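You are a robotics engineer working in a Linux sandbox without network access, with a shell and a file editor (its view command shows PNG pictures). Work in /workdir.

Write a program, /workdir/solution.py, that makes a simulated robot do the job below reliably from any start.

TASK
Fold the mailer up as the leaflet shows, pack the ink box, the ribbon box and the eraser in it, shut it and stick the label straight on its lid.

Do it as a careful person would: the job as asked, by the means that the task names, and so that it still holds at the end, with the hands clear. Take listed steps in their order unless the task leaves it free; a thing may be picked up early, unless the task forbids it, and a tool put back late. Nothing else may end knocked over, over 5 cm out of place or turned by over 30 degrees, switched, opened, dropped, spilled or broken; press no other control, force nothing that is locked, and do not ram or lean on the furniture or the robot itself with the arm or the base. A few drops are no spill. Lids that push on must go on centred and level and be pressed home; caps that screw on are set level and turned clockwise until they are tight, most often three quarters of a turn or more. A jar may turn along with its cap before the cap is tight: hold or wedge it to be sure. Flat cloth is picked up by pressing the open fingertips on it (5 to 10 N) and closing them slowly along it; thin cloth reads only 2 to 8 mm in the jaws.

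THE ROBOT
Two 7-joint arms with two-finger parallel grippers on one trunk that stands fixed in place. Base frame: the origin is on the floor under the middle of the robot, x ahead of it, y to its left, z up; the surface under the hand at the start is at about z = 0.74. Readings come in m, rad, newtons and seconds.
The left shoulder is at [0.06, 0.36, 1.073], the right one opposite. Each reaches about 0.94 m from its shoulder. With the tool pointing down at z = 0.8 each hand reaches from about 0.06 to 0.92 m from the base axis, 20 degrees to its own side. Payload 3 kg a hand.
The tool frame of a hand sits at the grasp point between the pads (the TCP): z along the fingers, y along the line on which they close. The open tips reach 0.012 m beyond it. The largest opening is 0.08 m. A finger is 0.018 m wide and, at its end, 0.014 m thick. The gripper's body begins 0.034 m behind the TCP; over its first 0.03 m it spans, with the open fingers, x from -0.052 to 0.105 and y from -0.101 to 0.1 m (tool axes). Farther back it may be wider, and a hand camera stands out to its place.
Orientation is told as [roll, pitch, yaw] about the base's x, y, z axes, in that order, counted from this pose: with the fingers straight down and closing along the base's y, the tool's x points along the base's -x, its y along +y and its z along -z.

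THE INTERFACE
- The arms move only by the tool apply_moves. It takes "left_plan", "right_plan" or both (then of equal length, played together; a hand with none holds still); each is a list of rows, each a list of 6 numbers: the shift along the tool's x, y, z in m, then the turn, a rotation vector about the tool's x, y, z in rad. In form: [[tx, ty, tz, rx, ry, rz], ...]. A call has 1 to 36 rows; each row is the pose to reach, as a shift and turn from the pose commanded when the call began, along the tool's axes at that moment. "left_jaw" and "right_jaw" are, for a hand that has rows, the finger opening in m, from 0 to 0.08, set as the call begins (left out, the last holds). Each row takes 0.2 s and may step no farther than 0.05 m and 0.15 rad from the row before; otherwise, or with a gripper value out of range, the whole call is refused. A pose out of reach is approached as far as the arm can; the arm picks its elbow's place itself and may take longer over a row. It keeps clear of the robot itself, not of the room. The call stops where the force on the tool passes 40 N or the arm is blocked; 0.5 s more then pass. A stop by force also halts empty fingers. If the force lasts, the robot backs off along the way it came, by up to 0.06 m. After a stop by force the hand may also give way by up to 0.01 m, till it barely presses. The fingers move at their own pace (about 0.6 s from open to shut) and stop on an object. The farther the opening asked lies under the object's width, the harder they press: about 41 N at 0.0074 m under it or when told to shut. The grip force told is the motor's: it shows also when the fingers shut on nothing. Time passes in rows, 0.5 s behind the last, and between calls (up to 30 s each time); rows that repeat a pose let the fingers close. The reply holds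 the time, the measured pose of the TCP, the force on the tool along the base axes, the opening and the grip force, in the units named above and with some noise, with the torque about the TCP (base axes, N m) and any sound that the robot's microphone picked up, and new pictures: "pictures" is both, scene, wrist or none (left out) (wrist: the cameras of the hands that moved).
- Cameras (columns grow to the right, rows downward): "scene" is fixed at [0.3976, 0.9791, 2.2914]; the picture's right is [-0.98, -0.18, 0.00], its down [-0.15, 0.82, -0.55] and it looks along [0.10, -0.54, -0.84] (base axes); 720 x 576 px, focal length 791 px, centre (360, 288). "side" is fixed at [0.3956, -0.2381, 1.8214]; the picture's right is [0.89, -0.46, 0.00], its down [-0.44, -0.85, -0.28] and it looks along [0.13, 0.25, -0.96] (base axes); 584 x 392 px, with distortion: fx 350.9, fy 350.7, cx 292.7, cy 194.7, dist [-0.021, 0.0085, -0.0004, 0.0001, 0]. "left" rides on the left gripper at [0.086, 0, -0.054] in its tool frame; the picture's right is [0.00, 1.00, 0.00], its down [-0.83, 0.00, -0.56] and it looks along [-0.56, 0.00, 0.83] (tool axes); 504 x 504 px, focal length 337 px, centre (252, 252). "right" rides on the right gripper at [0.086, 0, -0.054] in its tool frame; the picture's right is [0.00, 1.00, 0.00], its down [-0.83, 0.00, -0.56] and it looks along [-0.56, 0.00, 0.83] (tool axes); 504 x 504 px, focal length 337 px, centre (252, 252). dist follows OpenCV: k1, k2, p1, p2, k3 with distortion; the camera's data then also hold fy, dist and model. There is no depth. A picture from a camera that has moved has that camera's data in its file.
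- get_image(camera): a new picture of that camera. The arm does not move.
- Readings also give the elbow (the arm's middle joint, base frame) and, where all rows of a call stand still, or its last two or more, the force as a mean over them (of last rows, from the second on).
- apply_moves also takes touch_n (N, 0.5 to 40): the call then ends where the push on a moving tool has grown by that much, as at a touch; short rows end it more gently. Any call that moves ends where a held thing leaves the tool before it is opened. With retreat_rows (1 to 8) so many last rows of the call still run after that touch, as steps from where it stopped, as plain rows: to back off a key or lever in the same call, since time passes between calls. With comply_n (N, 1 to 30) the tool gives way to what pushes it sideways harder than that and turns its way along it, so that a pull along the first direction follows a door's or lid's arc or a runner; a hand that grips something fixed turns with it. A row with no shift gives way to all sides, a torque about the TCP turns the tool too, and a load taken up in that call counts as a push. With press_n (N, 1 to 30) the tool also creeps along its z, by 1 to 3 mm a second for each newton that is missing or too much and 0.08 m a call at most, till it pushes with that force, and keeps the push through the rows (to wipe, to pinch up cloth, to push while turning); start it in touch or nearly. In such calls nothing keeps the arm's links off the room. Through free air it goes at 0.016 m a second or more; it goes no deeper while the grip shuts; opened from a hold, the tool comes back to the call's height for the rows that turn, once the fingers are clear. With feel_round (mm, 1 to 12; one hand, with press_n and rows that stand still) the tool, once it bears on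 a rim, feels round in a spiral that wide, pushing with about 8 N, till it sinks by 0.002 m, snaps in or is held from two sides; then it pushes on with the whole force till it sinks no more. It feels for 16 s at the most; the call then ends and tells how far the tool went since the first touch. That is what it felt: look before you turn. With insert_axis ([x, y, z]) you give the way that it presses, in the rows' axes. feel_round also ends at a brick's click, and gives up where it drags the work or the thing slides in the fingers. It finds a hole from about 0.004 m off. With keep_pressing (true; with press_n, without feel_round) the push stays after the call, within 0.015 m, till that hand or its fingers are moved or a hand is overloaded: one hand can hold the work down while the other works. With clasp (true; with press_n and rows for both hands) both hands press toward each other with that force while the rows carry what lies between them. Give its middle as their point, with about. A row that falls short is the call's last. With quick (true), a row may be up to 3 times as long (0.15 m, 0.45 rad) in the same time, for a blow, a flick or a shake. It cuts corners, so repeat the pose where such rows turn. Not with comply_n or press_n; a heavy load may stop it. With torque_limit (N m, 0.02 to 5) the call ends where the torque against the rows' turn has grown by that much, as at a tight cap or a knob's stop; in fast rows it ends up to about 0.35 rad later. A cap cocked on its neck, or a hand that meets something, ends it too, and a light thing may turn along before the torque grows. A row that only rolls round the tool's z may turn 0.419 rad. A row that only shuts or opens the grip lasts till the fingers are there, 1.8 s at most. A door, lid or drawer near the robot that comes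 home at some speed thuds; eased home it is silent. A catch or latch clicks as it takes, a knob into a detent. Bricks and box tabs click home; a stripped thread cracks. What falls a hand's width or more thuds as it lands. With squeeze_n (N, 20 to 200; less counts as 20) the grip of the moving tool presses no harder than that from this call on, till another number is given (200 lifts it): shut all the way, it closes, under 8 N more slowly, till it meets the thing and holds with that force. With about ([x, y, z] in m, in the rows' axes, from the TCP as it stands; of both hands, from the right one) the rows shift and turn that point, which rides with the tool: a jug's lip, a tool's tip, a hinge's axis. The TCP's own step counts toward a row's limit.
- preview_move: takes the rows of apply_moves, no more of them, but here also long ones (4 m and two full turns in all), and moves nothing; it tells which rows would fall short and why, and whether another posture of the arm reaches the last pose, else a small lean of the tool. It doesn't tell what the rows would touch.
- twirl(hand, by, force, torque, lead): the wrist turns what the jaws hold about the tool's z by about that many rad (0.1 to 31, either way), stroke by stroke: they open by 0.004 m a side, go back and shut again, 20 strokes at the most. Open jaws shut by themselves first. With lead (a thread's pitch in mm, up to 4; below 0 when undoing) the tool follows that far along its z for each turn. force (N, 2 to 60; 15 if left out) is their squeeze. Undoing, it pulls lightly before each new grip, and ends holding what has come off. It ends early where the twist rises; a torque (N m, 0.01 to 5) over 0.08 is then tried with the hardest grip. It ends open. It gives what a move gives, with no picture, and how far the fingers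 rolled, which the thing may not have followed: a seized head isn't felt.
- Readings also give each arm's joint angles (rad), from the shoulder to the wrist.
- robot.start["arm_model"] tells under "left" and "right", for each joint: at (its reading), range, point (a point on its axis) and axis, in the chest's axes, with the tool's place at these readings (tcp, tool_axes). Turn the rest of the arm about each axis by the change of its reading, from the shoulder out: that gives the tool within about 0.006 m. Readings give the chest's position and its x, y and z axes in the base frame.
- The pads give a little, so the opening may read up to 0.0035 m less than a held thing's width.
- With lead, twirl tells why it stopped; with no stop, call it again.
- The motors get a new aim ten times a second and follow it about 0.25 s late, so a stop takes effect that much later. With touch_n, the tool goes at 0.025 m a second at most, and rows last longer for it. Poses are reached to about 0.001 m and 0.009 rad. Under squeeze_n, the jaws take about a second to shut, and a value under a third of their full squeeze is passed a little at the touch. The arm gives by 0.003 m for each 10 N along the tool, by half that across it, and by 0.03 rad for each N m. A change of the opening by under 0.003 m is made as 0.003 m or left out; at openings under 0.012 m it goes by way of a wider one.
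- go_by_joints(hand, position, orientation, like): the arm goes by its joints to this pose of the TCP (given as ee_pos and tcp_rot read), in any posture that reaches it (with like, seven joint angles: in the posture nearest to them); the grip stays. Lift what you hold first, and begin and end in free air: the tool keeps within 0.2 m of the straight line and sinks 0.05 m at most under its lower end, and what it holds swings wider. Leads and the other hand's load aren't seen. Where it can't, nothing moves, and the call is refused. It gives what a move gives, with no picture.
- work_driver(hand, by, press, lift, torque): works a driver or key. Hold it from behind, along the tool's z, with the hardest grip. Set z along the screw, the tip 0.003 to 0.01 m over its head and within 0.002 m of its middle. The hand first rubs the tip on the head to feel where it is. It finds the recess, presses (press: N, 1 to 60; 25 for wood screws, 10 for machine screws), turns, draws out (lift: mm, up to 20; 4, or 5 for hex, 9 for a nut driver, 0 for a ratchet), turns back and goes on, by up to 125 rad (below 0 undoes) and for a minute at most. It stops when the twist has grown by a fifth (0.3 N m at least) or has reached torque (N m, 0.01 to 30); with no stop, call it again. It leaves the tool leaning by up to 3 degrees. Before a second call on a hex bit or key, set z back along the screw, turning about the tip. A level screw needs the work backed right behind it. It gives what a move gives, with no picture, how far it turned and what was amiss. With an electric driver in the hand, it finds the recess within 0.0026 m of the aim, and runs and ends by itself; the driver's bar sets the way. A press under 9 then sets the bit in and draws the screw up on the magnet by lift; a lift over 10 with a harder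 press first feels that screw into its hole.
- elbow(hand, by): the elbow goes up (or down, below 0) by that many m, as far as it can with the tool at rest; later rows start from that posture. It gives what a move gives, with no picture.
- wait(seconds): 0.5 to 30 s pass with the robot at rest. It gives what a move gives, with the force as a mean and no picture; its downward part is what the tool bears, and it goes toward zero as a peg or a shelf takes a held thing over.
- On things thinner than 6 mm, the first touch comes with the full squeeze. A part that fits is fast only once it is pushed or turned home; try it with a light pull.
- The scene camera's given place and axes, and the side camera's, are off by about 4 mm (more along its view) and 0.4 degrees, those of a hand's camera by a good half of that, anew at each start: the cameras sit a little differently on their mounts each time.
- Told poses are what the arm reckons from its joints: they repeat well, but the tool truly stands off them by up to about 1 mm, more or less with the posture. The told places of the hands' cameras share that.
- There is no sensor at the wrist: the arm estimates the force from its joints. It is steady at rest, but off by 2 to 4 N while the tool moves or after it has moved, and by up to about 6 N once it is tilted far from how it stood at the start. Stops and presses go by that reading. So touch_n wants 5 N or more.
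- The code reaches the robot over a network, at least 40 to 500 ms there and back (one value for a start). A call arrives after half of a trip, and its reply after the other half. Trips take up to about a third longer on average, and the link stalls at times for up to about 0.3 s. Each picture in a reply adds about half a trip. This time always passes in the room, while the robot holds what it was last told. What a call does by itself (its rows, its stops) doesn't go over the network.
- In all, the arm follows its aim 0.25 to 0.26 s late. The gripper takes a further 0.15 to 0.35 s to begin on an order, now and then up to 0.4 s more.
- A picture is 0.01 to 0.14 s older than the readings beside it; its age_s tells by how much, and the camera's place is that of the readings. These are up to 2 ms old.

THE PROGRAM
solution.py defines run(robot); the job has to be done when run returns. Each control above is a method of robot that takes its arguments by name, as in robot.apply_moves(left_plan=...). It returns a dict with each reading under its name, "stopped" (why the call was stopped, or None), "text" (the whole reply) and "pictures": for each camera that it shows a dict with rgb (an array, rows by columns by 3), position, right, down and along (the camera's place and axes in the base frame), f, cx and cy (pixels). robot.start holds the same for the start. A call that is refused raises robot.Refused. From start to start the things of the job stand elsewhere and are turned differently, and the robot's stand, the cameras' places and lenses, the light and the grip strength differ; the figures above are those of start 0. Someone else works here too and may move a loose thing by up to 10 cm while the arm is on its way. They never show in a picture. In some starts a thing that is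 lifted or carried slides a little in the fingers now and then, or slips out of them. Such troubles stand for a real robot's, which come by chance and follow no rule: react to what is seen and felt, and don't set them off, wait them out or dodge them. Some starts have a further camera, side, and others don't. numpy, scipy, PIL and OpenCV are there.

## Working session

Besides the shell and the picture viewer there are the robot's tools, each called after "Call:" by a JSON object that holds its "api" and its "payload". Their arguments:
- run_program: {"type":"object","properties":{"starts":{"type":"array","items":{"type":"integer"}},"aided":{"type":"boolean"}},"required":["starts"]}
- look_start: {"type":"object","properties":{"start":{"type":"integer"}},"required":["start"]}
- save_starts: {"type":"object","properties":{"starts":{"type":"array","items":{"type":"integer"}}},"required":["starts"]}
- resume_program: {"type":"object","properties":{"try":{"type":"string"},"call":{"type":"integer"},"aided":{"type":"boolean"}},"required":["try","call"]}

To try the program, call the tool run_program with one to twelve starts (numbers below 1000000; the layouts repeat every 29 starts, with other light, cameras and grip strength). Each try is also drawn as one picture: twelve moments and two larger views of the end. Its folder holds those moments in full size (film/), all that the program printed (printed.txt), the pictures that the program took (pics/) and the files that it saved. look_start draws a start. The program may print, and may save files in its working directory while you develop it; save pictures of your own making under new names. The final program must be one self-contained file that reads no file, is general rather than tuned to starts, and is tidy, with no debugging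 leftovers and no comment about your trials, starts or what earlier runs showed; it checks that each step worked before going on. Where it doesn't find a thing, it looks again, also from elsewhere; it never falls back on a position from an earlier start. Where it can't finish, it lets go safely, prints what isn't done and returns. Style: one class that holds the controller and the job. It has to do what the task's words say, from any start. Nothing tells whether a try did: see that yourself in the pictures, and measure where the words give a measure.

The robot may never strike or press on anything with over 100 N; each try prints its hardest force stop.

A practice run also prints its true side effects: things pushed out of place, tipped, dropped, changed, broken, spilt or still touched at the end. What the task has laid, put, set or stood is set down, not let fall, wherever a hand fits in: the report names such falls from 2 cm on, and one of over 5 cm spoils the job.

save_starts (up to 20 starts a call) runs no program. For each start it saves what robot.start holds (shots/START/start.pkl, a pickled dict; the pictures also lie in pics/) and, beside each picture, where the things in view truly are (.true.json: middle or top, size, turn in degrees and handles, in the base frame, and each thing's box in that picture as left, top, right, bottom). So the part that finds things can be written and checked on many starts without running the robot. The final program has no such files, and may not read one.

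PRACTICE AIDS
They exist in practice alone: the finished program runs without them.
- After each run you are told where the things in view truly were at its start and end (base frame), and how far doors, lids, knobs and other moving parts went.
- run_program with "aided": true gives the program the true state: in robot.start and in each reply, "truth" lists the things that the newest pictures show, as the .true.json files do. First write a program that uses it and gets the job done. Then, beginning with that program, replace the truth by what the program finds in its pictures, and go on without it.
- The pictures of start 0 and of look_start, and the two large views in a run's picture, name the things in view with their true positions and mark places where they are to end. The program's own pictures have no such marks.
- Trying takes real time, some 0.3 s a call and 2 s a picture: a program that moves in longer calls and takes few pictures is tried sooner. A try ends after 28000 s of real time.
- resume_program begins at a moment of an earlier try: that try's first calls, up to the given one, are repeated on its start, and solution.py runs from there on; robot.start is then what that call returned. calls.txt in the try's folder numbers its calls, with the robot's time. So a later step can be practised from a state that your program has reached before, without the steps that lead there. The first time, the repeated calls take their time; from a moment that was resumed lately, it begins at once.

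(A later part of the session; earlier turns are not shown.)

Call:
{"api": "run_program", "payload": {"starts": [346,362,363,360,356,322], "aided": true}}

```text
start 346: the program ran to its end; ended at 1256 s after 559 calls; force stops 0; side effects: none; picture: runs/146_start346/film.png
truly, at the start (base frame, m): mailer middle [0.411, 0.074, 0.741], turned -140.0 degrees; ink box middle [0.429, 0.342, 0.749], turned 23.0 degrees; mailer inside top [0.414, 0.071, 0.743], turned -140.0 degrees; ribbon box middle [0.596, 0.353, 0.748], turned -35.0 degrees; eraser middle [0.301, -0.212, 0.748], turned 48.0 degrees; label middle [0.487, -0.239, 0.799], turned -107.0 degrees; mailer left front ear middle [0.445, 0.206, 0.741], turned to -0.0 degrees (shut 90.0, open 0.0); mailer left inner wall middle [0.552, 0.194, 0.741], turned to -0.0 degrees (shut 90.0, open 0.0); mailer left wall top middle [0.528, 0.173, 0.741], turned to -0.0 degrees (shut 90.0, open 0.0); mailer left outer wall middle [0.504, 0.153, 0.741], turned to -0.0 degrees (shut 90.0, open 0.0); label feeder middle [0.523, -0.25, 0.775], turned -107.0 degrees; mailer left back ear middle [0.547, 0.087, 0.741], turned to 0.0 degrees (shut 90.0, open 0.0); mailer front wall middle [0.359, 0.134, 0.741], turned to 0.0 degrees (shut 90.0, open 0.0); mailer tuck flap middle [0.562, -0.104, 0.741], turned to -0.0 degrees (shut 90.0, open 0.0); mailer back wall middle [0.463, 0.013, 0.741], turned to -0.0 degrees (shut 90.0, open 0.0); mailer left lid wing middle [0.592, 0.019, 0.741], turned to 0.0 degrees (shut 90.0, open 0.0)
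truly, at the end (base frame, m): mailer middle [0.393, 0.122, 0.741], turned -89.0 degrees; ink box middle [0.396, 0.163, 0.752], turned 0.0 degrees; mailer inside top [0.397, 0.122, 0.743], turned -89.0 degrees; ribbon box middle [0.394, 0.08, 0.751], turned 1.0 degrees; eraser middle [0.4, 0.12, 0.751], turned 1.0 degrees; label middle [0.394, 0.101, 0.798], turned -89.0 degrees; label feeder middle [0.523, -0.25, 0.775], turned -107.0 degrees; mailer left wall top middle [0.392, 0.212, 0.799], turned to 87.7 degrees (shut 90.0, open 0.0); mailer left back ear middle [0.42, 0.212, 0.768], turned to 89.4 degrees (shut 90.0, open 0.0); mailer left outer wall middle [0.392, 0.215, 0.77], turned to 89.5 degrees (shut 90.0, open 0.0); mailer left inner wall middle [0.392, 0.208, 0.771], turned to 91.6 degrees (shut 90.0, open 0.0); mailer left lid wing middle [0.393, 0.199, 0.776], turned to 103.2 degrees (shut 90.0, open 0.0); mailer left front ear middle [0.362, 0.211, 0.769], turned to 89.4 degrees (shut 90.0, open 0.0)
truly, parts that move: mailer left front ear turns from 90 (shut) to 0 (open) degrees: -0 at the start, -36.3 to 145.7 on the way, 89.4 at the end; mailer left inner wall turns from 90 (shut) to 0 (open) degrees: -0 at the start, -0 to 154.5 on the way, 91.6 at the end; mailer left wall top turns from 90 (shut) to 0 (open) degrees: -0 at the start, -1.6 to 90.2 on the way, 87.7 at the end; mailer left outer wall turns from 90 (shut) to 0 (open) degrees: -0 at the start, -0 to 90.4 on the way, 89.5 at the end; mailer left back ear turns from 90 (shut) to 0 (open) degrees: 0 at the start, -1 to 145.7 on the way, 89.4 at the end; mailer front wall turns from 90 (shut) to 0 (open) degrees: 0 at the start, 0 to 151.5 on the way, 89.3 at the end; mailer tuck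 flap turns from 90 (shut) to 0 (open) degrees: -0 at the start, -2.5 to 112 on the way, 88 at the end; mailer back wall turns from 90 (shut) to 0 (open) degrees: -0 at the start, -0 to 91.3 on the way, 91.2 at the end
done

start 362: the program ran to its end; ended at 1216 s after 575 calls; force stops 0; side effects: none; picture: runs/146_start362/film.png
truly, at the start (base frame, m): mailer middle [0.488, 0.113, 0.741], turned 155.0 degrees; ink box middle [0.525, 0.386, 0.749], turned -8.0 degrees; mailer inside top [0.486, 0.109, 0.743], turned 155.0 degrees; ribbon box middle [0.374, 0.342, 0.748], turned 57.0 degrees; eraser middle [0.431, -0.217, 0.748], turned 18.0 degrees; label middle [0.549, -0.191, 0.799], turned -124.0 degrees; mailer left lid wing middle [0.513, -0.074, 0.741], turned to 0.0 degrees (shut 90.0, open 0.0); label feeder middle [0.58, -0.212, 0.775], turned -124.0 degrees; mailer left back ear middle [0.556, -0.006, 0.741], turned to 0.0 degrees (shut 90.0, open 0.0); mailer lid middle [0.42, -0.03, 0.741], turned to -0.0 degrees (shut 90.0, open 0.0); mailer tuck flap middle [0.389, -0.098, 0.741], turned to -0.0 degrees (shut 90.0, open 0.0); mailer back wall middle [0.454, 0.04, 0.741], turned to -0.0 degrees (shut 90.0, open 0.0); mailer left outer wall middle [0.598, 0.061, 0.741], turned to -0.0 degrees (shut 90.0, open 0.0); mailer left wall top middle [0.627, 0.048, 0.741], turned to -0.0 degrees (shut 90.0, open 0.0); mailer left inner wall middle [0.655, 0.035, 0.741], turned to -0.0 degrees (shut 90.0, open 0.0); mailer front wall middle [0.521, 0.185, 0.741], turned to 0.0 degrees (shut 90.0, open 0.0)
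truly, at the end (base frame, m): mailer middle [0.463, 0.158, 0.741], turned -85.0 degrees; ink box middle [0.468, 0.2, 0.752], turned 5.0 degrees; mailer inside top [0.467, 0.158, 0.743], turned -85.0 degrees; ribbon box middle [0.469, 0.116, 0.751], turned 5.0 degrees; eraser middle [0.471, 0.158, 0.751], turned 5.0 degrees; label middle [0.465, 0.137, 0.798], turned -85.0 degrees; label feeder middle [0.58, -0.212, 0.775], turned -124.0 degrees; mailer left wall top middle [0.456, 0.248, 0.799], turned to 88.8 degrees (shut 90.0, open 0.0); mailer left outer wall middle [0.456, 0.251, 0.77], turned to 89.5 degrees (shut 90.0, open 0.0); mailer left back ear middle [0.484, 0.25, 0.768], turned to 89.4 degrees (shut 90.0, open 0.0); mailer left inner wall middle [0.456, 0.244, 0.771], turned to 90.5 degrees (shut 90.0, open 0.0); mailer left lid wing middle [0.458, 0.235, 0.776], turned to 103.3 degrees (shut 90.0, open 0.0); mailer left front ear middle [0.427, 0.245, 0.769], turned to 89.4 degrees (shut 90.0, open 0.0)
truly, parts that move: mailer left lid wing turns from 90 (shut) to 0 (open) degrees: 0 at the start, -0.4 to 172 on the way, 103.3 at the end; mailer left back ear turns from 90 (shut) to 0 (open) degrees: 0 at the start, 0 to 148 on the way, 89.4 at the end; mailer lid turns from 90 (shut) to 0 (open) degrees: -0 at the start, -57.8 to 91.5 on the way, 91.5 at the end; mailer tuck flap turns from 90 (shut) to 0 (open) degrees: -0 at the start, -2.5 to 113.7 on the way, 88 at the end; mailer back wall turns from 90 (shut) to 0 (open) degrees: -0 at the start, -0 to 91.2 on the way, 91.2 at the end; mailer left outer wall turns from 90 (shut) to 0 (open) degrees: -0 at the start, -1.8 to 90.5 on the way, 89.5 at the end; mailer left wall top turns from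 90 (shut) to 0 (open) degrees: -0 at the start, -1.5 to 90.9 on the way, 88.8 at the end; mailer left inner wall turns from 90 (shut) to 0 (open) degrees: -0 at the start, -0 to 154.5 on the way, 90.5 at the end
done

start 363: the program ran to its end; ended at 1332 s after 576 calls; force stops 0; side effects: none; picture: runs/146_start363/film.png
truly, at the start (base frame, m): mailer middle [0.635, -0.078, 0.741], turned -13.0 degrees; ink box middle [0.465, 0.262, 0.749], turned 158.0 degrees; mailer inside top [0.636, -0.074, 0.743], turned -13.0 degrees; ribbon box middle [0.469, 0.087, 0.748], turned -119.0 degrees; eraser middle [0.552, -0.285, 0.748], turned 77.0 degrees; label middle [0.681, -0.296, 0.799], turned -111.0 degrees; mailer tuck flap middle [0.687, 0.15, 0.741], turned to -0.0 degrees (shut 90.0, open 0.0); mailer lid middle [0.67, 0.077, 0.741], turned to -0.0 degrees (shut 90.0, open 0.0); mailer left lid wing middle [0.57, 0.1, 0.741], turned to 0.0 degrees (shut 90.0, open 0.0); mailer back wall middle [0.653, 0.001, 0.741], turned to -0.0 degrees (shut 90.0, open 0.0); mailer left back ear middle [0.543, 0.024, 0.741], turned to 0.0 degrees (shut 90.0, open 0.0); mailer right lid wing middle [0.77, 0.054, 0.741], turned to 0.0 degrees (shut 90.0, open 0.0); label feeder middle [0.716, -0.309, 0.775], turned -111.0 degrees; mailer right back ear middle [0.762, -0.026, 0.741], turned to 0.0 degrees (shut 90.0, open 0.0); mailer front wall middle [0.617, -0.155, 0.741], turned to 0.0 degrees (shut 90.0, open 0.0); mailer left outer wall middle [0.516, -0.05, 0.741], turned to -0.0 degrees (shut 90.0, open 0.0)
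truly, at the end (base frame, m): mailer middle [0.509, 0.031, 0.741], turned -85.0 degrees; ink box middle [0.514, 0.071, 0.752], turned -175.0 degrees; mailer inside top [0.513, 0.031, 0.743], turned -85.0 degrees; ribbon box middle [0.517, -0.011, 0.751], turned 3.0 degrees; eraser middle [0.517, 0.029, 0.751], turned 5.0 degrees; label middle [0.51, 0.01, 0.798], turned -85.0 degrees; label feeder middle [0.715, -0.309, 0.775], turned -111.0 degrees; mailer left wall top middle [0.502, 0.121, 0.799], turned to 87.4 degrees (shut 90.0, open 0.0); mailer left outer wall middle [0.502, 0.124, 0.77], turned to 89.5 degrees (shut 90.0, open 0.0); mailer left inner wall middle [0.502, 0.117, 0.771], turned to 91.8 degrees (shut 90.0, open 0.0); mailer left front ear middle [0.473, 0.118, 0.769], turned to 89.4 degrees (shut 90.0, open 0.0); mailer left back ear middle [0.53, 0.123, 0.768], turned to 89.4 degrees (shut 90.0, open 0.0); mailer left lid wing middle [0.504, 0.108, 0.776], turned to 103.2 degrees (shut 90.0, open 0.0); mailer right wall top middle [0.517, -0.059, 0.799], turned to 87.8 degrees (shut 90.0, open 0.0); mailer right outer wall middle [0.517, -0.062, 0.77], turned to 89.5 degrees (shut 90.0, open 0.0); mailer right front ear middle [0.488, -0.061, 0.769], turned to 89.4 degrees (shut 90.0, open 0.0)
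truly, parts that move: mailer tuck flap turns from 90 (shut) to 0 (open) degrees: -0 at the start, -2.6 to 112.9 on the way, 88 at the end; mailer lid turns from 90 (shut) to 0 (open) degrees: -0 at the start, -57.9 to 91.5 on the way, 91.5 at the end; mailer left lid wing turns from 90 (shut) to 0 (open) degrees: 0 at the start, 0 to 172 on the way, 103.2 at the end; mailer back wall turns from 90 (shut) to 0 (open) degrees: -0 at the start, -0 to 91.2 on the way, 91.2 at the end; mailer left back ear turns from 90 (shut) to 0 (open) degrees: 0 at the start, -0.8 to 148 on the way, 89.4 at the end; mailer right lid wing turns from 90 (shut) to 0 (open) degrees: 0 at the start, -0.6 to 172 on the way, 91.8 at the end; mailer right back ear turns from 90 (shut) to 0 (open) degrees: 0 at the start, -0.8 to 144.3 on the way, 89.4 at the end; mailer front wall turns from 90 (shut) to 0 (open) degrees: 0 at the start, 0 to 150.6 on the way, 89.3 at the end
done

start 360: the program ran to its end; ended at 1474 s after 609 calls; force stops 0; side effects: none; picture: runs/146_start360/film.png
truly, at the start (base frame, m): mailer middle [0.553, 0.06, 0.741], turned 76.0 degrees; ink box middle [0.443, 0.409, 0.749], turned 161.0 degrees; mailer inside top [0.549, 0.061, 0.743], turned 76.0 degrees; ribbon box middle [0.489, 0.311, 0.748], turned -142.0 degrees; eraser middle [0.404, -0.229, 0.748], turned -19.0 degrees; label middle [0.5, -0.293, 0.799], turned -63.0 degrees; mailer left front ear middle [0.602, -0.068, 0.741], turned to -0.0 degrees (shut 90.0, open 0.0); label feeder middle [0.534, -0.276, 0.775], turned -63.0 degrees; mailer left wall top middle [0.516, -0.089, 0.741], turned to -0.0 degrees (shut 90.0, open 0.0); mailer left inner wall middle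 [0.508, -0.119, 0.741], turned to -0.0 degrees (shut 90.0, open 0.0); mailer left outer wall middle [0.523, -0.058, 0.741], turned to -0.0 degrees (shut 90.0, open 0.0); mailer right inner wall middle [0.597, 0.24, 0.741], turned to -0.0 degrees (shut 90.0, open 0.0); mailer right wall top middle [0.59, 0.209, 0.741], turned to -0.0 degrees (shut 90.0, open 0.0); mailer front wall middle [0.63, 0.041, 0.741], turned to 0.0 degrees (shut 90.0, open 0.0); mailer right outer wall middle [0.582, 0.179, 0.741], turned to -0.0 degrees (shut 90.0, open 0.0); mailer right back ear middle [0.504, 0.188, 0.741], turned to 0.0 degrees (shut 90.0, open 0.0)
truly, at the end (base frame, m): mailer middle [0.48, 0.108, 0.741], turned -88.0 degrees; ink box middle [0.483, 0.148, 0.752], turned -178.0 degrees; mailer inside top [0.484, 0.108, 0.743], turned -88.0 degrees; ribbon box middle [0.486, 0.065, 0.751], turned -177.0 degrees; eraser middle [0.489, 0.105, 0.751], turned 2.0 degrees; label middle [0.481, 0.088, 0.798], turned -88.0 degrees; label feeder middle [0.534, -0.276, 0.775], turned -63.0 degrees; mailer left wall top middle [0.477, 0.198, 0.799], turned to 87.4 degrees (shut 90.0, open 0.0); mailer left outer wall middle [0.477, 0.202, 0.77], turned to 89.5 degrees (shut 90.0, open 0.0); mailer left back ear middle [0.505, 0.2, 0.768], turned to 89.4 degrees (shut 90.0, open 0.0); mailer left inner wall middle [0.477, 0.195, 0.771], turned to 91.8 degrees (shut 90.0, open 0.0); mailer left front ear middle [0.448, 0.197, 0.769], turned to 89.4 degrees (shut 90.0, open 0.0); mailer left lid wing middle [0.478, 0.186, 0.776], turned to 103.2 degrees (shut 90.0, open 0.0)
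truly, parts that move: mailer left front ear turns from 90 (shut) to 0 (open) degrees: -0 at the start, -34.7 to 147.6 on the way, 89.4 at the end; mailer left wall top turns from 90 (shut) to 0 (open) degrees: -0 at the start, -0.4 to 89.9 on the way, 87.4 at the end; mailer left inner wall turns from 90 (shut) to 0 (open) degrees: -0 at the start, -0 to 154.4 on the way, 91.8 at the end; mailer left outer wall turns from 90 (shut) to 0 (open) degrees: -0 at the start, -0 to 90.5 on the way, 89.5 at the end; mailer right inner wall turns from 90 (shut) to 0 (open) degrees: -0 at the start, -0.1 to 154.2 on the way, 92.5 at the end; mailer right wall top turns from 90 (shut) to 0 (open) degrees: -0 at the start, -0.6 to 89.6 on the way, 86.8 at the end; mailer front wall turns from 90 (shut) to 0 (open) degrees: 0 at the start, 0 to 150.9 on the way, 89.3 at the end; mailer right outer wall turns from 90 (shut) to 0 (open) degrees: -0 at the start, -0 to 90.5 on the way, 89.5 at the end
done

start 356: the program ran to its end; ended at 1303 s after 585 calls; force stops 0; side effects: none; picture: runs/146_start356/film.png
truly, at the start (base frame, m): mailer middle [0.499, -0.031, 0.741], turned 10.0 degrees; ink box middle [0.366, 0.261, 0.749], turned -153.0 degrees; mailer inside top [0.499, -0.027, 0.743], turned 10.0 degrees; ribbon box middle [0.604, 0.253, 0.748], turned 99.0 degrees; eraser middle [0.397, -0.195, 0.748], turned -88.0 degrees; label middle [0.631, -0.239, 0.799], turned -61.0 degrees; mailer right lid wing middle [0.573, 0.143, 0.741], turned to 0.0 degrees (shut 90.0, open 0.0); mailer tuck flap middle [0.459, 0.199, 0.741], turned to -0.0 degrees (shut 90.0, open 0.0); mailer right back ear middle [0.597, 0.066, 0.741], turned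 to 0.0 degrees (shut 90.0, open 0.0); mailer lid middle [0.472, 0.125, 0.741], turned to -0.0 degrees (shut 90.0, open 0.0); mailer back wall middle [0.486, 0.048, 0.741], turned to -0.0 degrees (shut 90.0, open 0.0); leaflet middle [0.875, 0.106, 0.873], turned -80.0 degrees; mailer right wall top middle [0.651, -0.004, 0.741], turned to -0.0 degrees (shut 90.0, open 0.0); mailer right outer wall middle [0.62, -0.01, 0.741], turned to -0.0 degrees (shut 90.0, open 0.0); mailer right inner wall middle [0.682, 0.001, 0.741], turned to -0.0 degrees (shut 90.0, open 0.0); mailer left lid wing middle [0.371, 0.108, 0.741], turned to 0.0 degrees (shut 90.0, open 0.0)
truly, at the end (base frame, m): mailer middle [0.469, 0.109, 0.741], turned -88.0 degrees; ink box middle [0.472, 0.151, 0.752], turned -178.0 degrees; mailer inside top [0.473, 0.109, 0.743], turned -88.0 degrees; ribbon box middle [0.472, 0.066, 0.751], turned -178.0 degrees; eraser middle [0.475, 0.106, 0.751], turned -178.0 degrees; label middle [0.47, 0.09, 0.798], turned -88.0 degrees; label feeder middle [0.664, -0.221, 0.775], turned -61.0 degrees; mailer left wall top middle [0.465, 0.199, 0.799], turned to 87.7 degrees (shut 90.0, open 0.0); mailer left outer wall middle [0.465, 0.202, 0.77], turned to 89.5 degrees (shut 90.0, open 0.0); mailer left back ear middle [0.494, 0.2, 0.768], turned to 89.4 degrees (shut 90.0, open 0.0); mailer left inner wall middle [0.466, 0.195, 0.771], turned to 91.5 degrees (shut 90.0, open 0.0); mailer left front ear middle [0.436, 0.198, 0.769], turned to 89.4 degrees (shut 90.0, open 0.0); mailer left lid wing middle [0.467, 0.186, 0.776], turned to 103.3 degrees (shut 90.0, open 0.0)
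truly, parts that move: mailer right lid wing turns from 90 (shut) to 0 (open) degrees: 0 at the start, -0.8 to 172 on the way, 90.5 at the end; mailer tuck flap turns from 90 (shut) to 0 (open) degrees: -0 at the start, -2.5 to 114.1 on the way, 88 at the end; mailer right back ear turns from 90 (shut) to 0 (open) degrees: 0 at the start, -1.1 to 146.6 on the way, 89.4 at the end; mailer lid turns from 90 (shut) to 0 (open) degrees: -0 at the start, -57.6 to 91.5 on the way, 91.5 at the end; mailer back wall turns from 90 (shut) to 0 (open) degrees: -0 at the start, -0 to 91.2 on the way, 91.2 at the end; mailer right wall top turns from 90 (shut) to 0 (open) degrees: -0 at the start, -1.4 to 90.2 on the way, 86.6 at the end; mailer right outer wall turns from 90 (shut) to 0 (open) degrees: -0 at the start, -0 to 90.5 on the way, 89.5 at the end; mailer right inner wall turns from 90 (shut) to 0 (open) degrees: -0 at the start, -0.1 to 154.5 on the way, 92.7 at the end
done

start 322: the program ran to its end; ended at 1135 s after 561 calls; force stops 0; side effects: none; picture: runs/146_start322/film.png
truly, at the start (base frame, m): mailer middle [0.555, 0.04, 0.741], turned -76.0 degrees; ink box middle [0.466, 0.297, 0.749], turned -122.0 degrees; mailer inside top [0.558, 0.041, 0.743], turned -76.0 degrees; ribbon box middle [0.593, 0.362, 0.748], turned 146.0 degrees; eraser middle [0.466, -0.362, 0.748], turned -115.0 degrees; label middle [0.744, -0.151, 0.799], turned -110.0 degrees; mailer right front ear middle [0.505, -0.088, 0.741], turned to -0.0 degrees (shut 90.0, open 0.0); mailer left inner wall middle [0.511, 0.219, 0.741], turned to -0.0 degrees (shut 90.0, open 0.0); mailer right inner wall middle [0.598, -0.14, 0.741], turned to -0.0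 degrees (shut 90.0, open 0.0); mailer left wall top middle [0.518, 0.189, 0.741], turned to -0.0 degrees (shut 90.0, open 0.0); mailer right wall top middle [0.591, -0.11, 0.741], turned to -0.0 degrees (shut 90.0, open 0.0); mailer right outer wall middle [0.584, -0.079, 0.741], turned to -0.0 degrees (shut 90.0, open 0.0); mailer left outer wall middle [0.526, 0.158, 0.741], turned to -0.0 degrees (shut 90.0, open 0.0); mailer left front ear middle [0.452, 0.13, 0.741], turned to -0.0 degrees (shut 90.0, open 0.0); mailer left back ear middle [0.604, 0.168, 0.741], turned to 0.0 degrees (shut 90.0, open 0.0); mailer front wall middle [0.477, 0.021, 0.741], turned to 0.0 degrees (shut 90.0, open 0.0)
truly, at the end (base frame, m): mailer middle [0.548, 0.176, 0.741], turned -85.0 degrees; ink box middle [0.549, 0.215, 0.752], turned -175.0 degrees; mailer inside top [0.552, 0.176, 0.743], turned -85.0 degrees; ribbon box middle [0.554, 0.132, 0.751], turned -176.0 degrees; eraser middle [0.556, 0.17, 0.751], turned -175.0 degrees; label middle [0.551, 0.157, 0.798], turned -85.0 degrees; mailer left wall top middle [0.54, 0.266, 0.799], turned to 87.9 degrees (shut 90.0, open 0.0); mailer left outer wall middle [0.54, 0.269, 0.77], turned to 89.5 degrees (shut 90.0, open 0.0); mailer left front ear middle [0.511, 0.263, 0.769], turned to 89.4 degrees (shut 90.0, open 0.0); mailer left inner wall middle [0.541, 0.262, 0.771], turned to 91.4 degrees (shut 90.0, open 0.0); mailer left back ear middle [0.569, 0.268, 0.768], turned to 89.4 degrees (shut 90.0, open 0.0); mailer left lid wing middle [0.542, 0.253, 0.776], turned to 103.3 degrees (shut 90.0, open 0.0)
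truly, parts that move: mailer right front ear turns from 90 (shut) to 0 (open) degrees: -0 at the start, -38.9 to 146.9 on the way, 89.4 at the end; mailer left inner wall turns from 90 (shut) to 0 (open) degrees: -0 at the start, -0 to 154.5 on the way, 91.4 at the end; mailer right inner wall turns from 90 (shut) to 0 (open) degrees: -0 at the start, -0.1 to 154.5 on the way, 92.5 at the end; mailer left wall top turns from 90 (shut) to 0 (open) degrees: -0 at the start, -0.4 to 89.9 on the way, 87.9 at the end; mailer right wall top turns from 90 (shut) to 0 (open) degrees: -0 at the start, -1.5 to 89.5 on the way, 86.7 at the end; mailer right outer wall turns from 90 (shut) to 0 (open) degrees: -0 at the start, -0 to 90.5 on the way, 89.5 at the end; mailer left outer wall turns from 90 (shut) to 0 (open) degrees: -0 at the start, -0 to 90.5 on the way, 89.5 at the end; mailer left front ear turns from 90 (shut) to 0 (open) degrees: -0 at the start, -38.9 to 149.9 on the way, 89.4 at the end
done
```

```bash
cd /workdir; cat dev/final.sh; dev/final.sh; awk 'length>120' solution.py | head; wc -l solution.py; grep -n "mark(\|truth\|open(" solution.py | head; diff solution.py dev/final_144.py; python3 -c "import ast;ast.parse(open('solution.py').read())"
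```

```text
#!/bin/bash
# builds the stripped, self-contained solution.py
cd /workdir; cat src/*.py | grep -v 'self\.mark(' > solution.py; python3 -m pyflakes solution.py 2>/dev/null; python3 -m py_compile solution.py; grep -n 'ab(' solution.py | grep -v 'rub_lab\|_label(' ; wc -l solution.py
1768 solution.py
1768 solution.py
1409,1410c1409
<         """Sweeps a wing forward from `behind` the upright lid and pinches it flat against the lid; jaws that stall
<         before they press are shut anew."""
---
>         """Sweeps a wing forward from `behind` the upright lid and pinches it flat against the lid."""
1427,1430c1426
<         for jaw in (0, 14, 0, 14, 0):
<             self.go(side, astride(58, 1, 0, 68), jaw=jaw, rest=4)
<             if not jaw and self.reading[side + '_grasp_force'] > 12:
<                 break
---
>         self.go(side, astride(58, 1, 0, 68), jaw=0, rest=4)
```

Call:
{"api": "run_program", "payload": {"starts": [366,367,368,369,370,371,372,373,374,375,376,377]}}

```text
start 366: the program ran to its end; ended at 1264 s after 582 calls; force stops 0; side effects: none; picture: runs/147_start366/film.png
truly, at the start (base frame, m): mailer middle [0.45, -0.082, 0.741], turned -54.0 degrees; ink box middle [0.52, 0.305, 0.749], turned -77.0 degrees; mailer inside top [0.454, -0.079, 0.743], turned -54.0 degrees; ribbon box middle [0.592, 0.185, 0.748], turned 103.0 degrees; eraser middle [0.362, -0.421, 0.748], turned -58.0 degrees; label middle [0.535, -0.395, 0.799], turned -76.0 degrees; label feeder middle [0.572, -0.386, 0.775], turned -76.0 degrees; mailer right inner wall middle [0.558, -0.232, 0.741], turned to -0.0 degrees (shut 90.0, open 0.0); mailer right wall top middle [0.54, -0.207, 0.741], turned to -0.0 degrees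 (shut 90.0, open 0.0); mailer tuck flap middle [0.639, 0.055, 0.741], turned to -0.0 degrees (shut 90.0, open 0.0); mailer right outer wall middle [0.522, -0.181, 0.741], turned to -0.0 degrees (shut 90.0, open 0.0); mailer right front ear middle [0.452, -0.219, 0.741], turned to -0.0 degrees (shut 90.0, open 0.0); mailer left lid wing middle [0.519, 0.094, 0.741], turned to 0.0 degrees (shut 90.0, open 0.0); mailer lid middle [0.579, 0.011, 0.741], turned to -0.0 degrees (shut 90.0, open 0.0); mailer right back ear middle [0.58, -0.127, 0.741], turned to 0.0 degrees (shut 90.0, open 0.0); mailer right lid wing middle [0.639, -0.072, 0.741], turned to 0.0 degrees (shut 90.0, open 0.0)
truly, at the end (base frame, m): mailer middle [0.485, 0.036, 0.741], turned -87.0 degrees; ink box middle [0.485, 0.077, 0.752], turned 4.0 degrees; mailer inside top [0.489, 0.036, 0.743], turned -87.0 degrees; ribbon box middle [0.49, -0.005, 0.751], turned -178.0 degrees; eraser middle [0.494, 0.035, 0.751], turned 4.0 degrees; label middle [0.487, 0.015, 0.798], turned -86.0 degrees; label feeder middle [0.572, -0.386, 0.775], turned -76.0 degrees; mailer left wall top middle [0.48, 0.126, 0.799], turned to 87.0 degrees (shut 90.0, open 0.0); mailer left outer wall middle [0.479, 0.13, 0.77], turned to 89.5 degrees (shut 90.0, open 0.0); mailer left back ear middle [0.508, 0.128, 0.768], turned to 89.4 degrees (shut 90.0, open 0.0); mailer left inner wall middle [0.48, 0.122, 0.771], turned to 92.3 degrees (shut 90.0, open 0.0); mailer left front ear middle [0.45, 0.124, 0.769], turned to 89.4 degrees (shut 90.0, open 0.0); mailer left lid wing middle [0.481, 0.113, 0.776], turned to 103.2 degrees (shut 90.0, open 0.0); mailer right wall top middle [0.49, -0.054, 0.799], turned to 86.8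 degrees (shut 90.0, open 0.0); mailer right outer wall middle [0.49, -0.057, 0.77], turned to 89.5 degrees (shut 90.0, open 0.0); mailer right front ear middle [0.461, -0.056, 0.769], turned to 89.4 degrees (shut 90.0, open 0.0)
truly, parts that move: mailer right inner wall turns from 90 (shut) to 0 (open) degrees: -0 at the start, -0.1 to 154.6 on the way, 92.4 at the end; mailer right wall top turns from 90 (shut) to 0 (open) degrees: -0 at the start, -1.5 to 90 on the way, 86.8 at the end; mailer tuck flap turns from 90 (shut) to 0 (open) degrees: -0 at the start, -2.5 to 112.1 on the way, 88 at the end; mailer right outer wall turns from 90 (shut) to 0 (open) degrees: -0 at the start, -0.1 to 90.5 on the way, 89.5 at the end; mailer right front ear turns from 90 (shut) to 0 (open) degrees: -0 at the start, -43 to 146.3 on the way, 89.4 at the end; mailer left lid wing turns from 90 (shut) to 0 (open) degrees: 0 at the start, 0 to 172 on the way, 103.2 at the end; mailer lid turns from 90 (shut) to 0 (open) degrees: -0 at the start, -58.1 to 91.5 on the way, 91.5 at the end; mailer right back ear turns from 90 (shut) to 0 (open) degrees: 0 at the start, -1.6 to 146.6 on the way, 89.4 at the end
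trouble: the ribbon box was not caught
done

start 367: the program ran to its end; ended at 1181 s after 569 calls; force stops 1, the hardest at 40 N; side effects: none; picture: runs/147_start367/film.png
truly, at the start (base frame, m): mailer middle [0.509, -0.154, 0.741], turned -111.0 degrees; ink box middle [0.475, 0.297, 0.749], turned 147.0 degrees; mailer inside top [0.512, -0.155, 0.743], turned -111.0 degrees; ribbon box middle [0.425, 0.112, 0.748], turned -18.0 degrees; eraser middle [0.514, -0.454, 0.748], turned -138.0 degrees; label middle [0.645, -0.428, 0.799], turned -75.0 degrees; mailer left front ear middle [0.476, -0.021, 0.741], turned to -0.0 degrees (shut 90.0, open 0.0); mailer left inner wall middle [0.576, 0.018, 0.741], turned to -0.0 degrees (shut 90.0, open 0.0); mailer left wall top middle [0.564, -0.01, 0.741], turned to -0.0 degrees (shut 90.0, open 0.0); mailer left outer wall middle [0.553, -0.04, 0.741], turned to -0.0 degrees (shut 90.0, open 0.0); mailer front wall middle [0.434, -0.125, 0.741], turned to 0.0 degrees (shut 90.0, open 0.0); mailer left back ear middle [0.623, -0.078, 0.741], turned to 0.0 degrees (shut 90.0, open 0.0); mailer right back ear middle [0.541, -0.287, 0.741], turned to 0.0 degrees (shut 90.0, open 0.0); mailer right inner wall middle [0.441, -0.326, 0.741], turned to -0.0 degrees (shut 90.0, open 0.0); mailer right wall top middle [0.453, -0.297, 0.741], turned to -0.0 degrees (shut 90.0, open 0.0); mailer right lid wing middle [0.619, -0.307, 0.741], turned to 0.0 degrees (shut 90.0, open 0.0)
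truly, at the end (base frame, m): mailer middle [0.502, 0.04, 0.741], turned -88.0 degrees; ink box middle [0.502, 0.081, 0.752], turned -178.0 degrees; mailer inside top [0.506, 0.04, 0.743], turned -88.0 degrees; ribbon box middle [0.507, -0.004, 0.751], turned 3.0 degrees; eraser middle [0.509, 0.037, 0.751], turned -177.0 degrees; label middle [0.505, 0.019, 0.798], turned -87.0 degrees; label feeder middle [0.681, -0.418, 0.775], turned -75.0 degrees; mailer left wall top middle [0.499, 0.13, 0.799], turned to 87.1 degrees (shut 90.0, open 0.0); mailer left outer wall middle [0.498, 0.133, 0.77], turned to 89.5 degrees (shut 90.0, open 0.0); mailer left front ear middle [0.469, 0.129, 0.769], turned to 89.4 degrees (shut 90.0, open 0.0); mailer left inner wall middle [0.499, 0.126, 0.771], turned to 92.2 degrees (shut 90.0, open 0.0); mailer left back ear middle [0.527, 0.131, 0.768], turned to 89.4 degrees (shut 90.0, open 0.0); mailer left lid wing middle [0.5, 0.117, 0.776], turned to 103.2 degrees (shut 90.0, open 0.0); mailer right wall top middle [0.506, -0.05, 0.799], turned to 87.6 degrees (shut 90.0, open 0.0); mailer right outer wall middle [0.506, -0.054, 0.77], turned to 89.5 degrees (shut 90.0, open 0.0); mailer right front ear middle [0.477, -0.052, 0.769], turned to 89.4 degrees (shut 90.0, open 0.0)
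truly, parts that move: mailer left front ear turns from 90 (shut) to 0 (open) degrees: -0 at the start, -32.3 to 147.6 on the way, 89.4 at the end; mailer left inner wall turns from 90 (shut) to 0 (open) degrees: -0 at the start, -0 to 154.6 on the way, 92.2 at the end; mailer left wall top turns from 90 (shut) to 0 (open) degrees: -0 at the start, -1.6 to 89.5 on the way, 87.1 at the end; mailer left outer wall turns from 90 (shut) to 0 (open) degrees: -0 at the start, -0 to 90.5 on the way, 89.5 at the end; mailer front wall turns from 90 (shut) to 0 (open) degrees: 0 at the start, 0 to 150.4 on the way, 89.3 at the end; mailer left back ear turns from 90 (shut) to 0 (open) degrees: 0 at the start, -1.4 to 146.2 on the way, 89.4 at the end; mailer right back ear turns from 90 (shut) to 0 (open) degrees: 0 at the start, -1.4 to 148 on the way, 89.4 at the end; mailer right inner wall turns from 90 (shut) to 0 (open) degrees: -0 at the start, -0.1 to 154.5 on the way, 91.6 at the end
trouble: the ink box was not caught
done

start 368: the program ran to its end; ended at 1375 s after 599 calls; force stops 0; side effects: none; picture: runs/147_start368/film.png
truly, at the start (base frame, m): mailer middle [0.679, 0.073, 0.741], turned 75.0 degrees; ink box middle [0.432, 0.384, 0.749], turned -138.0 degrees; mailer inside top [0.676, 0.074, 0.743], turned 75.0 degrees; ribbon box middle [0.682, 0.363, 0.748], turned 106.0 degrees; eraser middle [0.42, -0.148, 0.748], turned -71.0 degrees; label middle [0.51, -0.316, 0.799], turned -57.0 degrees; mailer left inner wall middle [0.63, -0.105, 0.741], turned to -0.0 degrees (shut 90.0, open 0.0); mailer left wall top middle [0.639, -0.075, 0.741], turned to -0.0 degrees (shut 90.0, open 0.0); mailer left outer wall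 middle [0.647, -0.044, 0.741], turned to -0.0 degrees (shut 90.0, open 0.0); mailer right lid wing middle [0.554, 0.214, 0.741], turned to 0.0 degrees (shut 90.0, open 0.0); mailer left front ear middle [0.725, -0.056, 0.741], turned to -0.0 degrees (shut 90.0, open 0.0); mailer left back ear middle [0.574, -0.014, 0.741], turned to 0.0 degrees (shut 90.0, open 0.0); label feeder middle [0.541, -0.296, 0.775], turned -57.0 degrees; mailer tuck flap middle [0.455, 0.135, 0.741], turned to -0.0 degrees (shut 90.0, open 0.0); mailer right back ear middle [0.633, 0.202, 0.741], turned to 0.0 degrees (shut 90.0, open 0.0); mailer lid middle [0.527, 0.115, 0.741], turned to -0.0 degrees (shut 90.0, open 0.0)
truly, at the end (base frame, m): mailer middle [0.505, 0.099, 0.741], turned -87.0 degrees; ink box middle [0.507, 0.139, 0.752], turned -177.0 degrees; mailer inside top [0.509, 0.099, 0.743], turned -87.0 degrees; ribbon box middle [0.511, 0.055, 0.751], turned -177.0 degrees; eraser middle [0.515, 0.095, 0.751], turned -176.0 degrees; label middle [0.507, 0.078, 0.798], turned -87.0 degrees; label feeder middle [0.541, -0.296, 0.775], turned -57.0 degrees; mailer left wall top middle [0.5, 0.189, 0.799], turned to 87.6 degrees (shut 90.0, open 0.0); mailer left outer wall middle [0.5, 0.192, 0.77], turned to 89.5 degrees (shut 90.0, open 0.0); mailer left front ear middle [0.471, 0.187, 0.769], turned to 89.4 degrees (shut 90.0, open 0.0); mailer left inner wall middle [0.5, 0.185, 0.771], turned to 91.7 degrees (shut 90.0, open 0.0); mailer left back ear middle [0.528, 0.19, 0.768], turned to 89.4 degrees (shut 90.0, open 0.0); mailer left lid wing middle [0.502, 0.176, 0.776], turned to 103.2 degrees (shut 90.0, open 0.0)
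truly, parts that move: mailer left inner wall turns from 90 (shut) to 0 (open) degrees: -0 at the start, -0 to 154.5 on the way, 91.7 at the end; mailer left wall top turns from 90 (shut) to 0 (open) degrees: -0 at the start, -1.5 to 90 on the way, 87.6 at the end; mailer left outer wall turns from 90 (shut) to 0 (open) degrees: -0 at the start, -0 to 90.2 on the way, 89.5 at the end; mailer right lid wing turns from 90 (shut) to 0 (open) degrees: 0 at the start, -0.4 to 172 on the way, 91.4 at the end; mailer left front ear turns from 90 (shut) to 0 (open) degrees: -0 at the start, -33.9 to 145.4 on the way, 89.4 at the end; mailer left back ear turns from 90 (shut) to 0 (open) degrees: 0 at the start, 0 to 146.1 on the way, 89.4 at the end; mailer tuck flap turns from 90 (shut) to 0 (open) degrees: -0 at the start, -2.6 to 113.1 on the way, 88 at the end; mailer right back ear turns from 90 (shut) to 0 (open) degrees: 0 at the start, 0 to 147.2 on the way, 89.4 at the end
done

start 369: the program ran to its end; ended at 1353 s after 587 calls; force stops 0; side effects: none; picture: runs/147_start369/film.png
truly, at the start (base frame, m): mailer middle [0.463, -0.05, 0.741], turned -19.0 degrees; ink box middle [0.431, 0.293, 0.749], turned -175.0 degrees; mailer inside top [0.465, -0.046, 0.743], turned -19.0 degrees; ribbon box middle [0.598, 0.248, 0.748], turned -90.0 degrees; eraser middle [0.61, -0.281, 0.748], turned -3.0 degrees; label middle [0.481, -0.416, 0.799], turned -74.0 degrees; label feeder middle [0.517, -0.406, 0.775], turned -74.0 degrees; mailer right front ear middle [0.545, -0.16, 0.741], turned to -0.0 degrees (shut 90.0, open 0.0); mailer front wall middle [0.438, -0.125, 0.741], turned to 0.0 degrees (shut 90.0, open 0.0); mailer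 tuck flap middle [0.538, 0.171, 0.741], turned to -0.0 degrees (shut 90.0, open 0.0); mailer right outer wall middle [0.579, -0.089, 0.741], turned to -0.0 degrees (shut 90.0, open 0.0); mailer right wall top middle [0.609, -0.099, 0.741], turned to -0.0 degrees (shut 90.0, open 0.0); mailer right inner wall middle [0.638, -0.109, 0.741], turned to -0.0 degrees (shut 90.0, open 0.0); mailer right lid wing middle [0.611, 0.068, 0.741], turned to 0.0 degrees (shut 90.0, open 0.0); mailer lid middle [0.514, 0.1, 0.741], turned to -0.0 degrees (shut 90.0, open 0.0); mailer left front ear middle [0.332, -0.088, 0.741], turned to -0.0 degrees (shut 90.0, open 0.0)
truly, at the end (base frame, m): mailer middle [0.474, 0.039, 0.741], turned -86.0 degrees; ink box middle [0.475, 0.08, 0.752], turned -175.0 degrees; mailer inside top [0.478, 0.039, 0.743], turned -86.0 degrees; ribbon box middle [0.479, -0.002, 0.751], turned 2.0 degrees; eraser middle [0.481, 0.037, 0.751], turned -176.0 degrees; label middle [0.476, 0.018, 0.798], turned -86.0 degrees; label feeder middle [0.517, -0.406, 0.775], turned -74.0 degrees; mailer left wall top middle [0.467, 0.129, 0.799], turned to 86.9 degrees (shut 90.0, open 0.0); mailer left outer wall middle [0.467, 0.132, 0.77], turned to 89.5 degrees (shut 90.0, open 0.0); mailer left back ear middle [0.496, 0.131, 0.768], turned to 89.4 degrees (shut 90.0, open 0.0); mailer left inner wall middle [0.468, 0.125, 0.771], turned to 92.4 degrees (shut 90.0, open 0.0); mailer left front ear middle [0.438, 0.126, 0.769], turned to 89.4 degrees (shut 90.0, open 0.0); mailer left lid wing middle [0.469, 0.116, 0.776], turned to 103.3 degrees (shut 90.0, open 0.0); mailer right wall top middle [0.481, -0.051, 0.799], turned to 87.3 degrees (shut 90.0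, open 0.0); mailer right outer wall middle [0.481, -0.055, 0.77], turned to 89.5 degrees (shut 90.0, open 0.0); mailer right front ear middle [0.452, -0.053, 0.769], turned to 89.4 degrees (shut 90.0, open 0.0)
truly, parts that move: mailer right front ear turns from 90 (shut) to 0 (open) degrees: -0 at the start, -34.3 to 149.4 on the way, 89.4 at the end; mailer front wall turns from 90 (shut) to 0 (open) degrees: 0 at the start, 0 to 150.9 on the way, 89.3 at the end; mailer tuck flap turns from 90 (shut) to 0 (open) degrees: -0 at the start, -2.5 to 113.3 on the way, 88 at the end; mailer right outer wall turns from 90 (shut) to 0 (open) degrees: -0 at the start, -0.1 to 90.4 on the way, 89.5 at the end; mailer right wall top turns from 90 (shut) to 0 (open) degrees: -0 at the start, -1.5 to 90.3 on the way, 87.3 at the end; mailer right inner wall turns from 90 (shut) to 0 (open) degrees: -0 at the start, -0.1 to 154.5 on the way, 91.9 at the end; mailer right lid wing turns from 90 (shut) to 0 (open) degrees: 0 at the start, -0.2 to 172 on the way, 93.2 at the end; mailer lid turns from 90 (shut) to 0 (open) degrees: -0 at the start, -57.8 to 91.5 on the way, 91.5 at the end
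done

start 370: the program ran to its end; ended at 1488 s after 624 calls; force stops 0; side effects: none; picture: runs/147_start370/film.png
truly, at the start (base frame, m): mailer middle [0.475, -0.057, 0.741], turned -82.0 degrees; ink box middle [0.33, 0.28, 0.749], turned 89.0 degrees; mailer inside top [0.479, -0.057, 0.743], turned -82.0 degrees; ribbon box middle [0.523, 0.218, 0.748], turned -14.0 degrees; eraser middle [0.287, -0.267, 0.748], turned -151.0 degrees; label middle [0.377, -0.411, 0.799], turned -88.0 degrees; mailer left lid wing middle [0.619, 0.066, 0.741], turned to 0.0 degrees (shut 90.0, open 0.0); mailer left back ear middle [0.538, 0.065, 0.741], turned to 0.0 degrees (shut 90.0, open 0.0); mailer right inner wall middle [0.5, -0.24, 0.741], turned to -0.0 degrees (shut 90.0, open 0.0); mailer left inner wall middle [0.45, 0.126, 0.741], turned to -0.0 degrees (shut 90.0, open 0.0); mailer left wall top middle [0.455, 0.095, 0.741], turned to -0.0 degrees (shut 90.0, open 0.0); mailer right wall top middle [0.496, -0.21, 0.741], turned to -0.0 degrees (shut 90.0, open 0.0); mailer left outer wall middle [0.459, 0.064, 0.741], turned to -0.0 degrees (shut 90.0, open 0.0); label feeder middle [0.415, -0.41, 0.775], turned -88.0 degrees; mailer right back ear middle [0.568, -0.158, 0.741], turned to 0.0 degrees (shut 90.0, open 0.0); mailer right outer wall middle [0.492, -0.178, 0.741], turned to -0.0 degrees (shut 90.0, open 0.0)
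truly, at the end (base frame, m): mailer middle [0.452, 0.04, 0.741], turned -87.0 degrees; mailer inside top [0.456, 0.04, 0.743], turned -87.0 degrees; ribbon box middle [0.455, -0.002, 0.751], turned 2.0 degrees; eraser middle [0.462, 0.037, 0.751], turned -177.0 degrees; label middle [0.452, 0.019, 0.798], turned -87.0 degrees; label feeder middle [0.414, -0.41, 0.775], turned -88.0 degrees; mailer left wall top middle [0.448, 0.13, 0.799], turned to 87.8 degrees (shut 90.0, open 0.0); mailer left outer wall middle [0.448, 0.133, 0.77], turned to 89.5 degrees (shut 90.0, open 0.0); mailer left back ear middle [0.476, 0.131, 0.768], turned to 89.4 degrees (shut 90.0, open 0.0); mailer left inner wall middle [0.448, 0.126, 0.771], turned to 91.5 degrees (shut 90.0, open 0.0); mailer left lid wing middle [0.45, 0.117, 0.776], turned to 103.2 degrees (shut 90.0, open 0.0); mailer left front ear middle [0.419, 0.129, 0.769], turned to 89.4 degrees (shut 90.0, open 0.0); mailer right wall top middle [0.457, -0.05, 0.799], turned to 87.0 degrees (shut 90.0, open 0.0); mailer right outer wall middle [0.457, -0.053, 0.77], turned to 89.5 degrees (shut 90.0, open 0.0); mailer right back ear middle [0.485, -0.049, 0.768], turned to 89.4 degrees (shut 90.0, open 0.0); mailer right inner wall middle [0.457, -0.046, 0.771], turned to 92.3 degrees (shut 90.0, open 0.0)
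truly, parts that move: mailer left lid wing turns from 90 (shut) to 0 (open) degrees: 0 at the start, -0.2 to 172 on the way, 103.2 at the end; mailer left back ear turns from 90 (shut) to 0 (open) degrees: 0 at the start, 0 to 147.4 on the way, 89.4 at the end; mailer right inner wall turns from 90 (shut) to 0 (open) degrees: -0 at the start, -0.1 to 154.5 on the way, 92.3 at the end; mailer left inner wall turns from 90 (shut) to 0 (open) degrees: -0 at the start, -0 to 154.5 on the way, 91.5 at the end; mailer left wall top turns from 90 (shut) to 0 (open) degrees: -0 at the start, -1.6 to 90 on the way, 87.8 at the end; mailer right wall top turns from 90 (shut) to 0 (open) degrees: -0 at the start, -1.5 to 90.1 on the way, 87 at the end; mailer left outer wall turns from 90 (shut) to 0 (open) degrees: -0 at the start, -0 to 90.5 on the way, 89.5 at the end; mailer right back ear turns from 90 (shut) to 0 (open) degrees: 0 at the start, 0 to 145.1 on the way, 89.4 at the end
done

start 371: the program ran to its end; ended at 1451 s after 607 calls; force stops 0; side effects: none; picture: runs/147_start371/film.png
truly, at the start (base frame, m): mailer middle [0.483, 0.024, 0.741], turned -17.0 degrees; ink box middle [0.526, 0.379, 0.749], turned -5.0 degrees; mailer inside top [0.484, 0.028, 0.743], turned -17.0 degrees; ribbon box middle [0.393, 0.361, 0.748], turned 154.0 degrees; eraser middle [0.435, -0.188, 0.748], turned 58.0 degrees; label middle [0.545, -0.194, 0.799], turned -108.0 degrees; mailer left lid wing middle [0.43, 0.206, 0.741], turned to 0.0 degrees (shut 90.0, open 0.0); mailer lid middle [0.529, 0.176, 0.741], turned to -0.0 degrees (shut 90.0, open 0.0); mailer tuck flap middle [0.55, 0.247, 0.741], turned to -0.0 degrees (shut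 90.0, open 0.0); mailer left back ear middle [0.398, 0.132, 0.741], turned to 0.0 degrees (shut 90.0, open 0.0); mailer back wall middle [0.506, 0.101, 0.741], turned to -0.0 degrees (shut 90.0, open 0.0); mailer right lid wing middle [0.627, 0.146, 0.741], turned to 0.0 degrees (shut 90.0, open 0.0); label feeder middle [0.581, -0.205, 0.775], turned -108.0 degrees; mailer right front ear middle [0.568, -0.084, 0.741], turned to -0.0 degrees (shut 90.0, open 0.0); mailer front wall middle [0.46, -0.052, 0.741], turned to 0.0 degrees (shut 90.0, open 0.0); mailer left outer wall middle [0.366, 0.059, 0.741], turned to -0.0 degrees (shut 90.0, open 0.0)
truly, at the end (base frame, m): mailer middle [0.482, 0.168, 0.741], turned -85.0 degrees; ink box middle [0.486, 0.209, 0.752], turned 4.0 degrees; mailer inside top [0.486, 0.169, 0.743], turned -85.0 degrees; ribbon box middle [0.49, 0.126, 0.751], turned -175.0 degrees; eraser middle [0.489, 0.165, 0.751], turned 5.0 degrees; label middle [0.484, 0.147, 0.798], turned -85.0 degrees; label feeder middle [0.581, -0.205, 0.775], turned -108.0 degrees; mailer left wall top middle [0.475, 0.258, 0.799], turned to 87.5 degrees (shut 90.0, open 0.0); mailer left outer wall middle [0.475, 0.261, 0.77], turned to 89.5 degrees (shut 90.0, open 0.0); mailer left back ear middle [0.503, 0.26, 0.768], turned to 89.4 degrees (shut 90.0, open 0.0); mailer left inner wall middle [0.475, 0.254, 0.771], turned to 91.8 degrees (shut 90.0, open 0.0); mailer left front ear middle [0.446, 0.256, 0.769], turned to 89.4 degrees (shut 90.0, open 0.0); mailer left lid wing middle [0.477, 0.245, 0.776], turned to 103.2 degrees (shut 90.0, open 0.0)
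truly, parts that move: mailer left lid wing turns from 90 (shut) to 0 (open) degrees: 0 at the start, 0 to 172 on the way, 103.2 at the end; mailer lid turns from 90 (shut) to 0 (open) degrees: -0 at the start, -57.3 to 91.5 on the way, 91.5 at the end; mailer tuck flap turns from 90 (shut) to 0 (open) degrees: -0 at the start, -2.5 to 113.1 on the way, 88 at the end; mailer left back ear turns from 90 (shut) to 0 (open) degrees: 0 at the start, -1.3 to 150 on the way, 89.4 at the end; mailer back wall turns from 90 (shut) to 0 (open) degrees: -0 at the start, -0 to 91.2 on the way, 91.2 at the end; mailer right lid wing turns from 90 (shut) to 0 (open) degrees: 0 at the start, 0 to 172 on the way, 93 at the end; mailer right front ear turns from 90 (shut) to 0 (open) degrees: -0 at the start, -37.9 to 144.2 on the way, 89.4 at the end; mailer front wall turns from 90 (shut) to 0 (open) degrees: 0 at the start, 0 to 152 on the way, 89.3 at the end
done

start 372: the program ran to its end; ended at 445 s after 253 calls; force stops 0; side effects: none; picture: runs/147_start372/film.png
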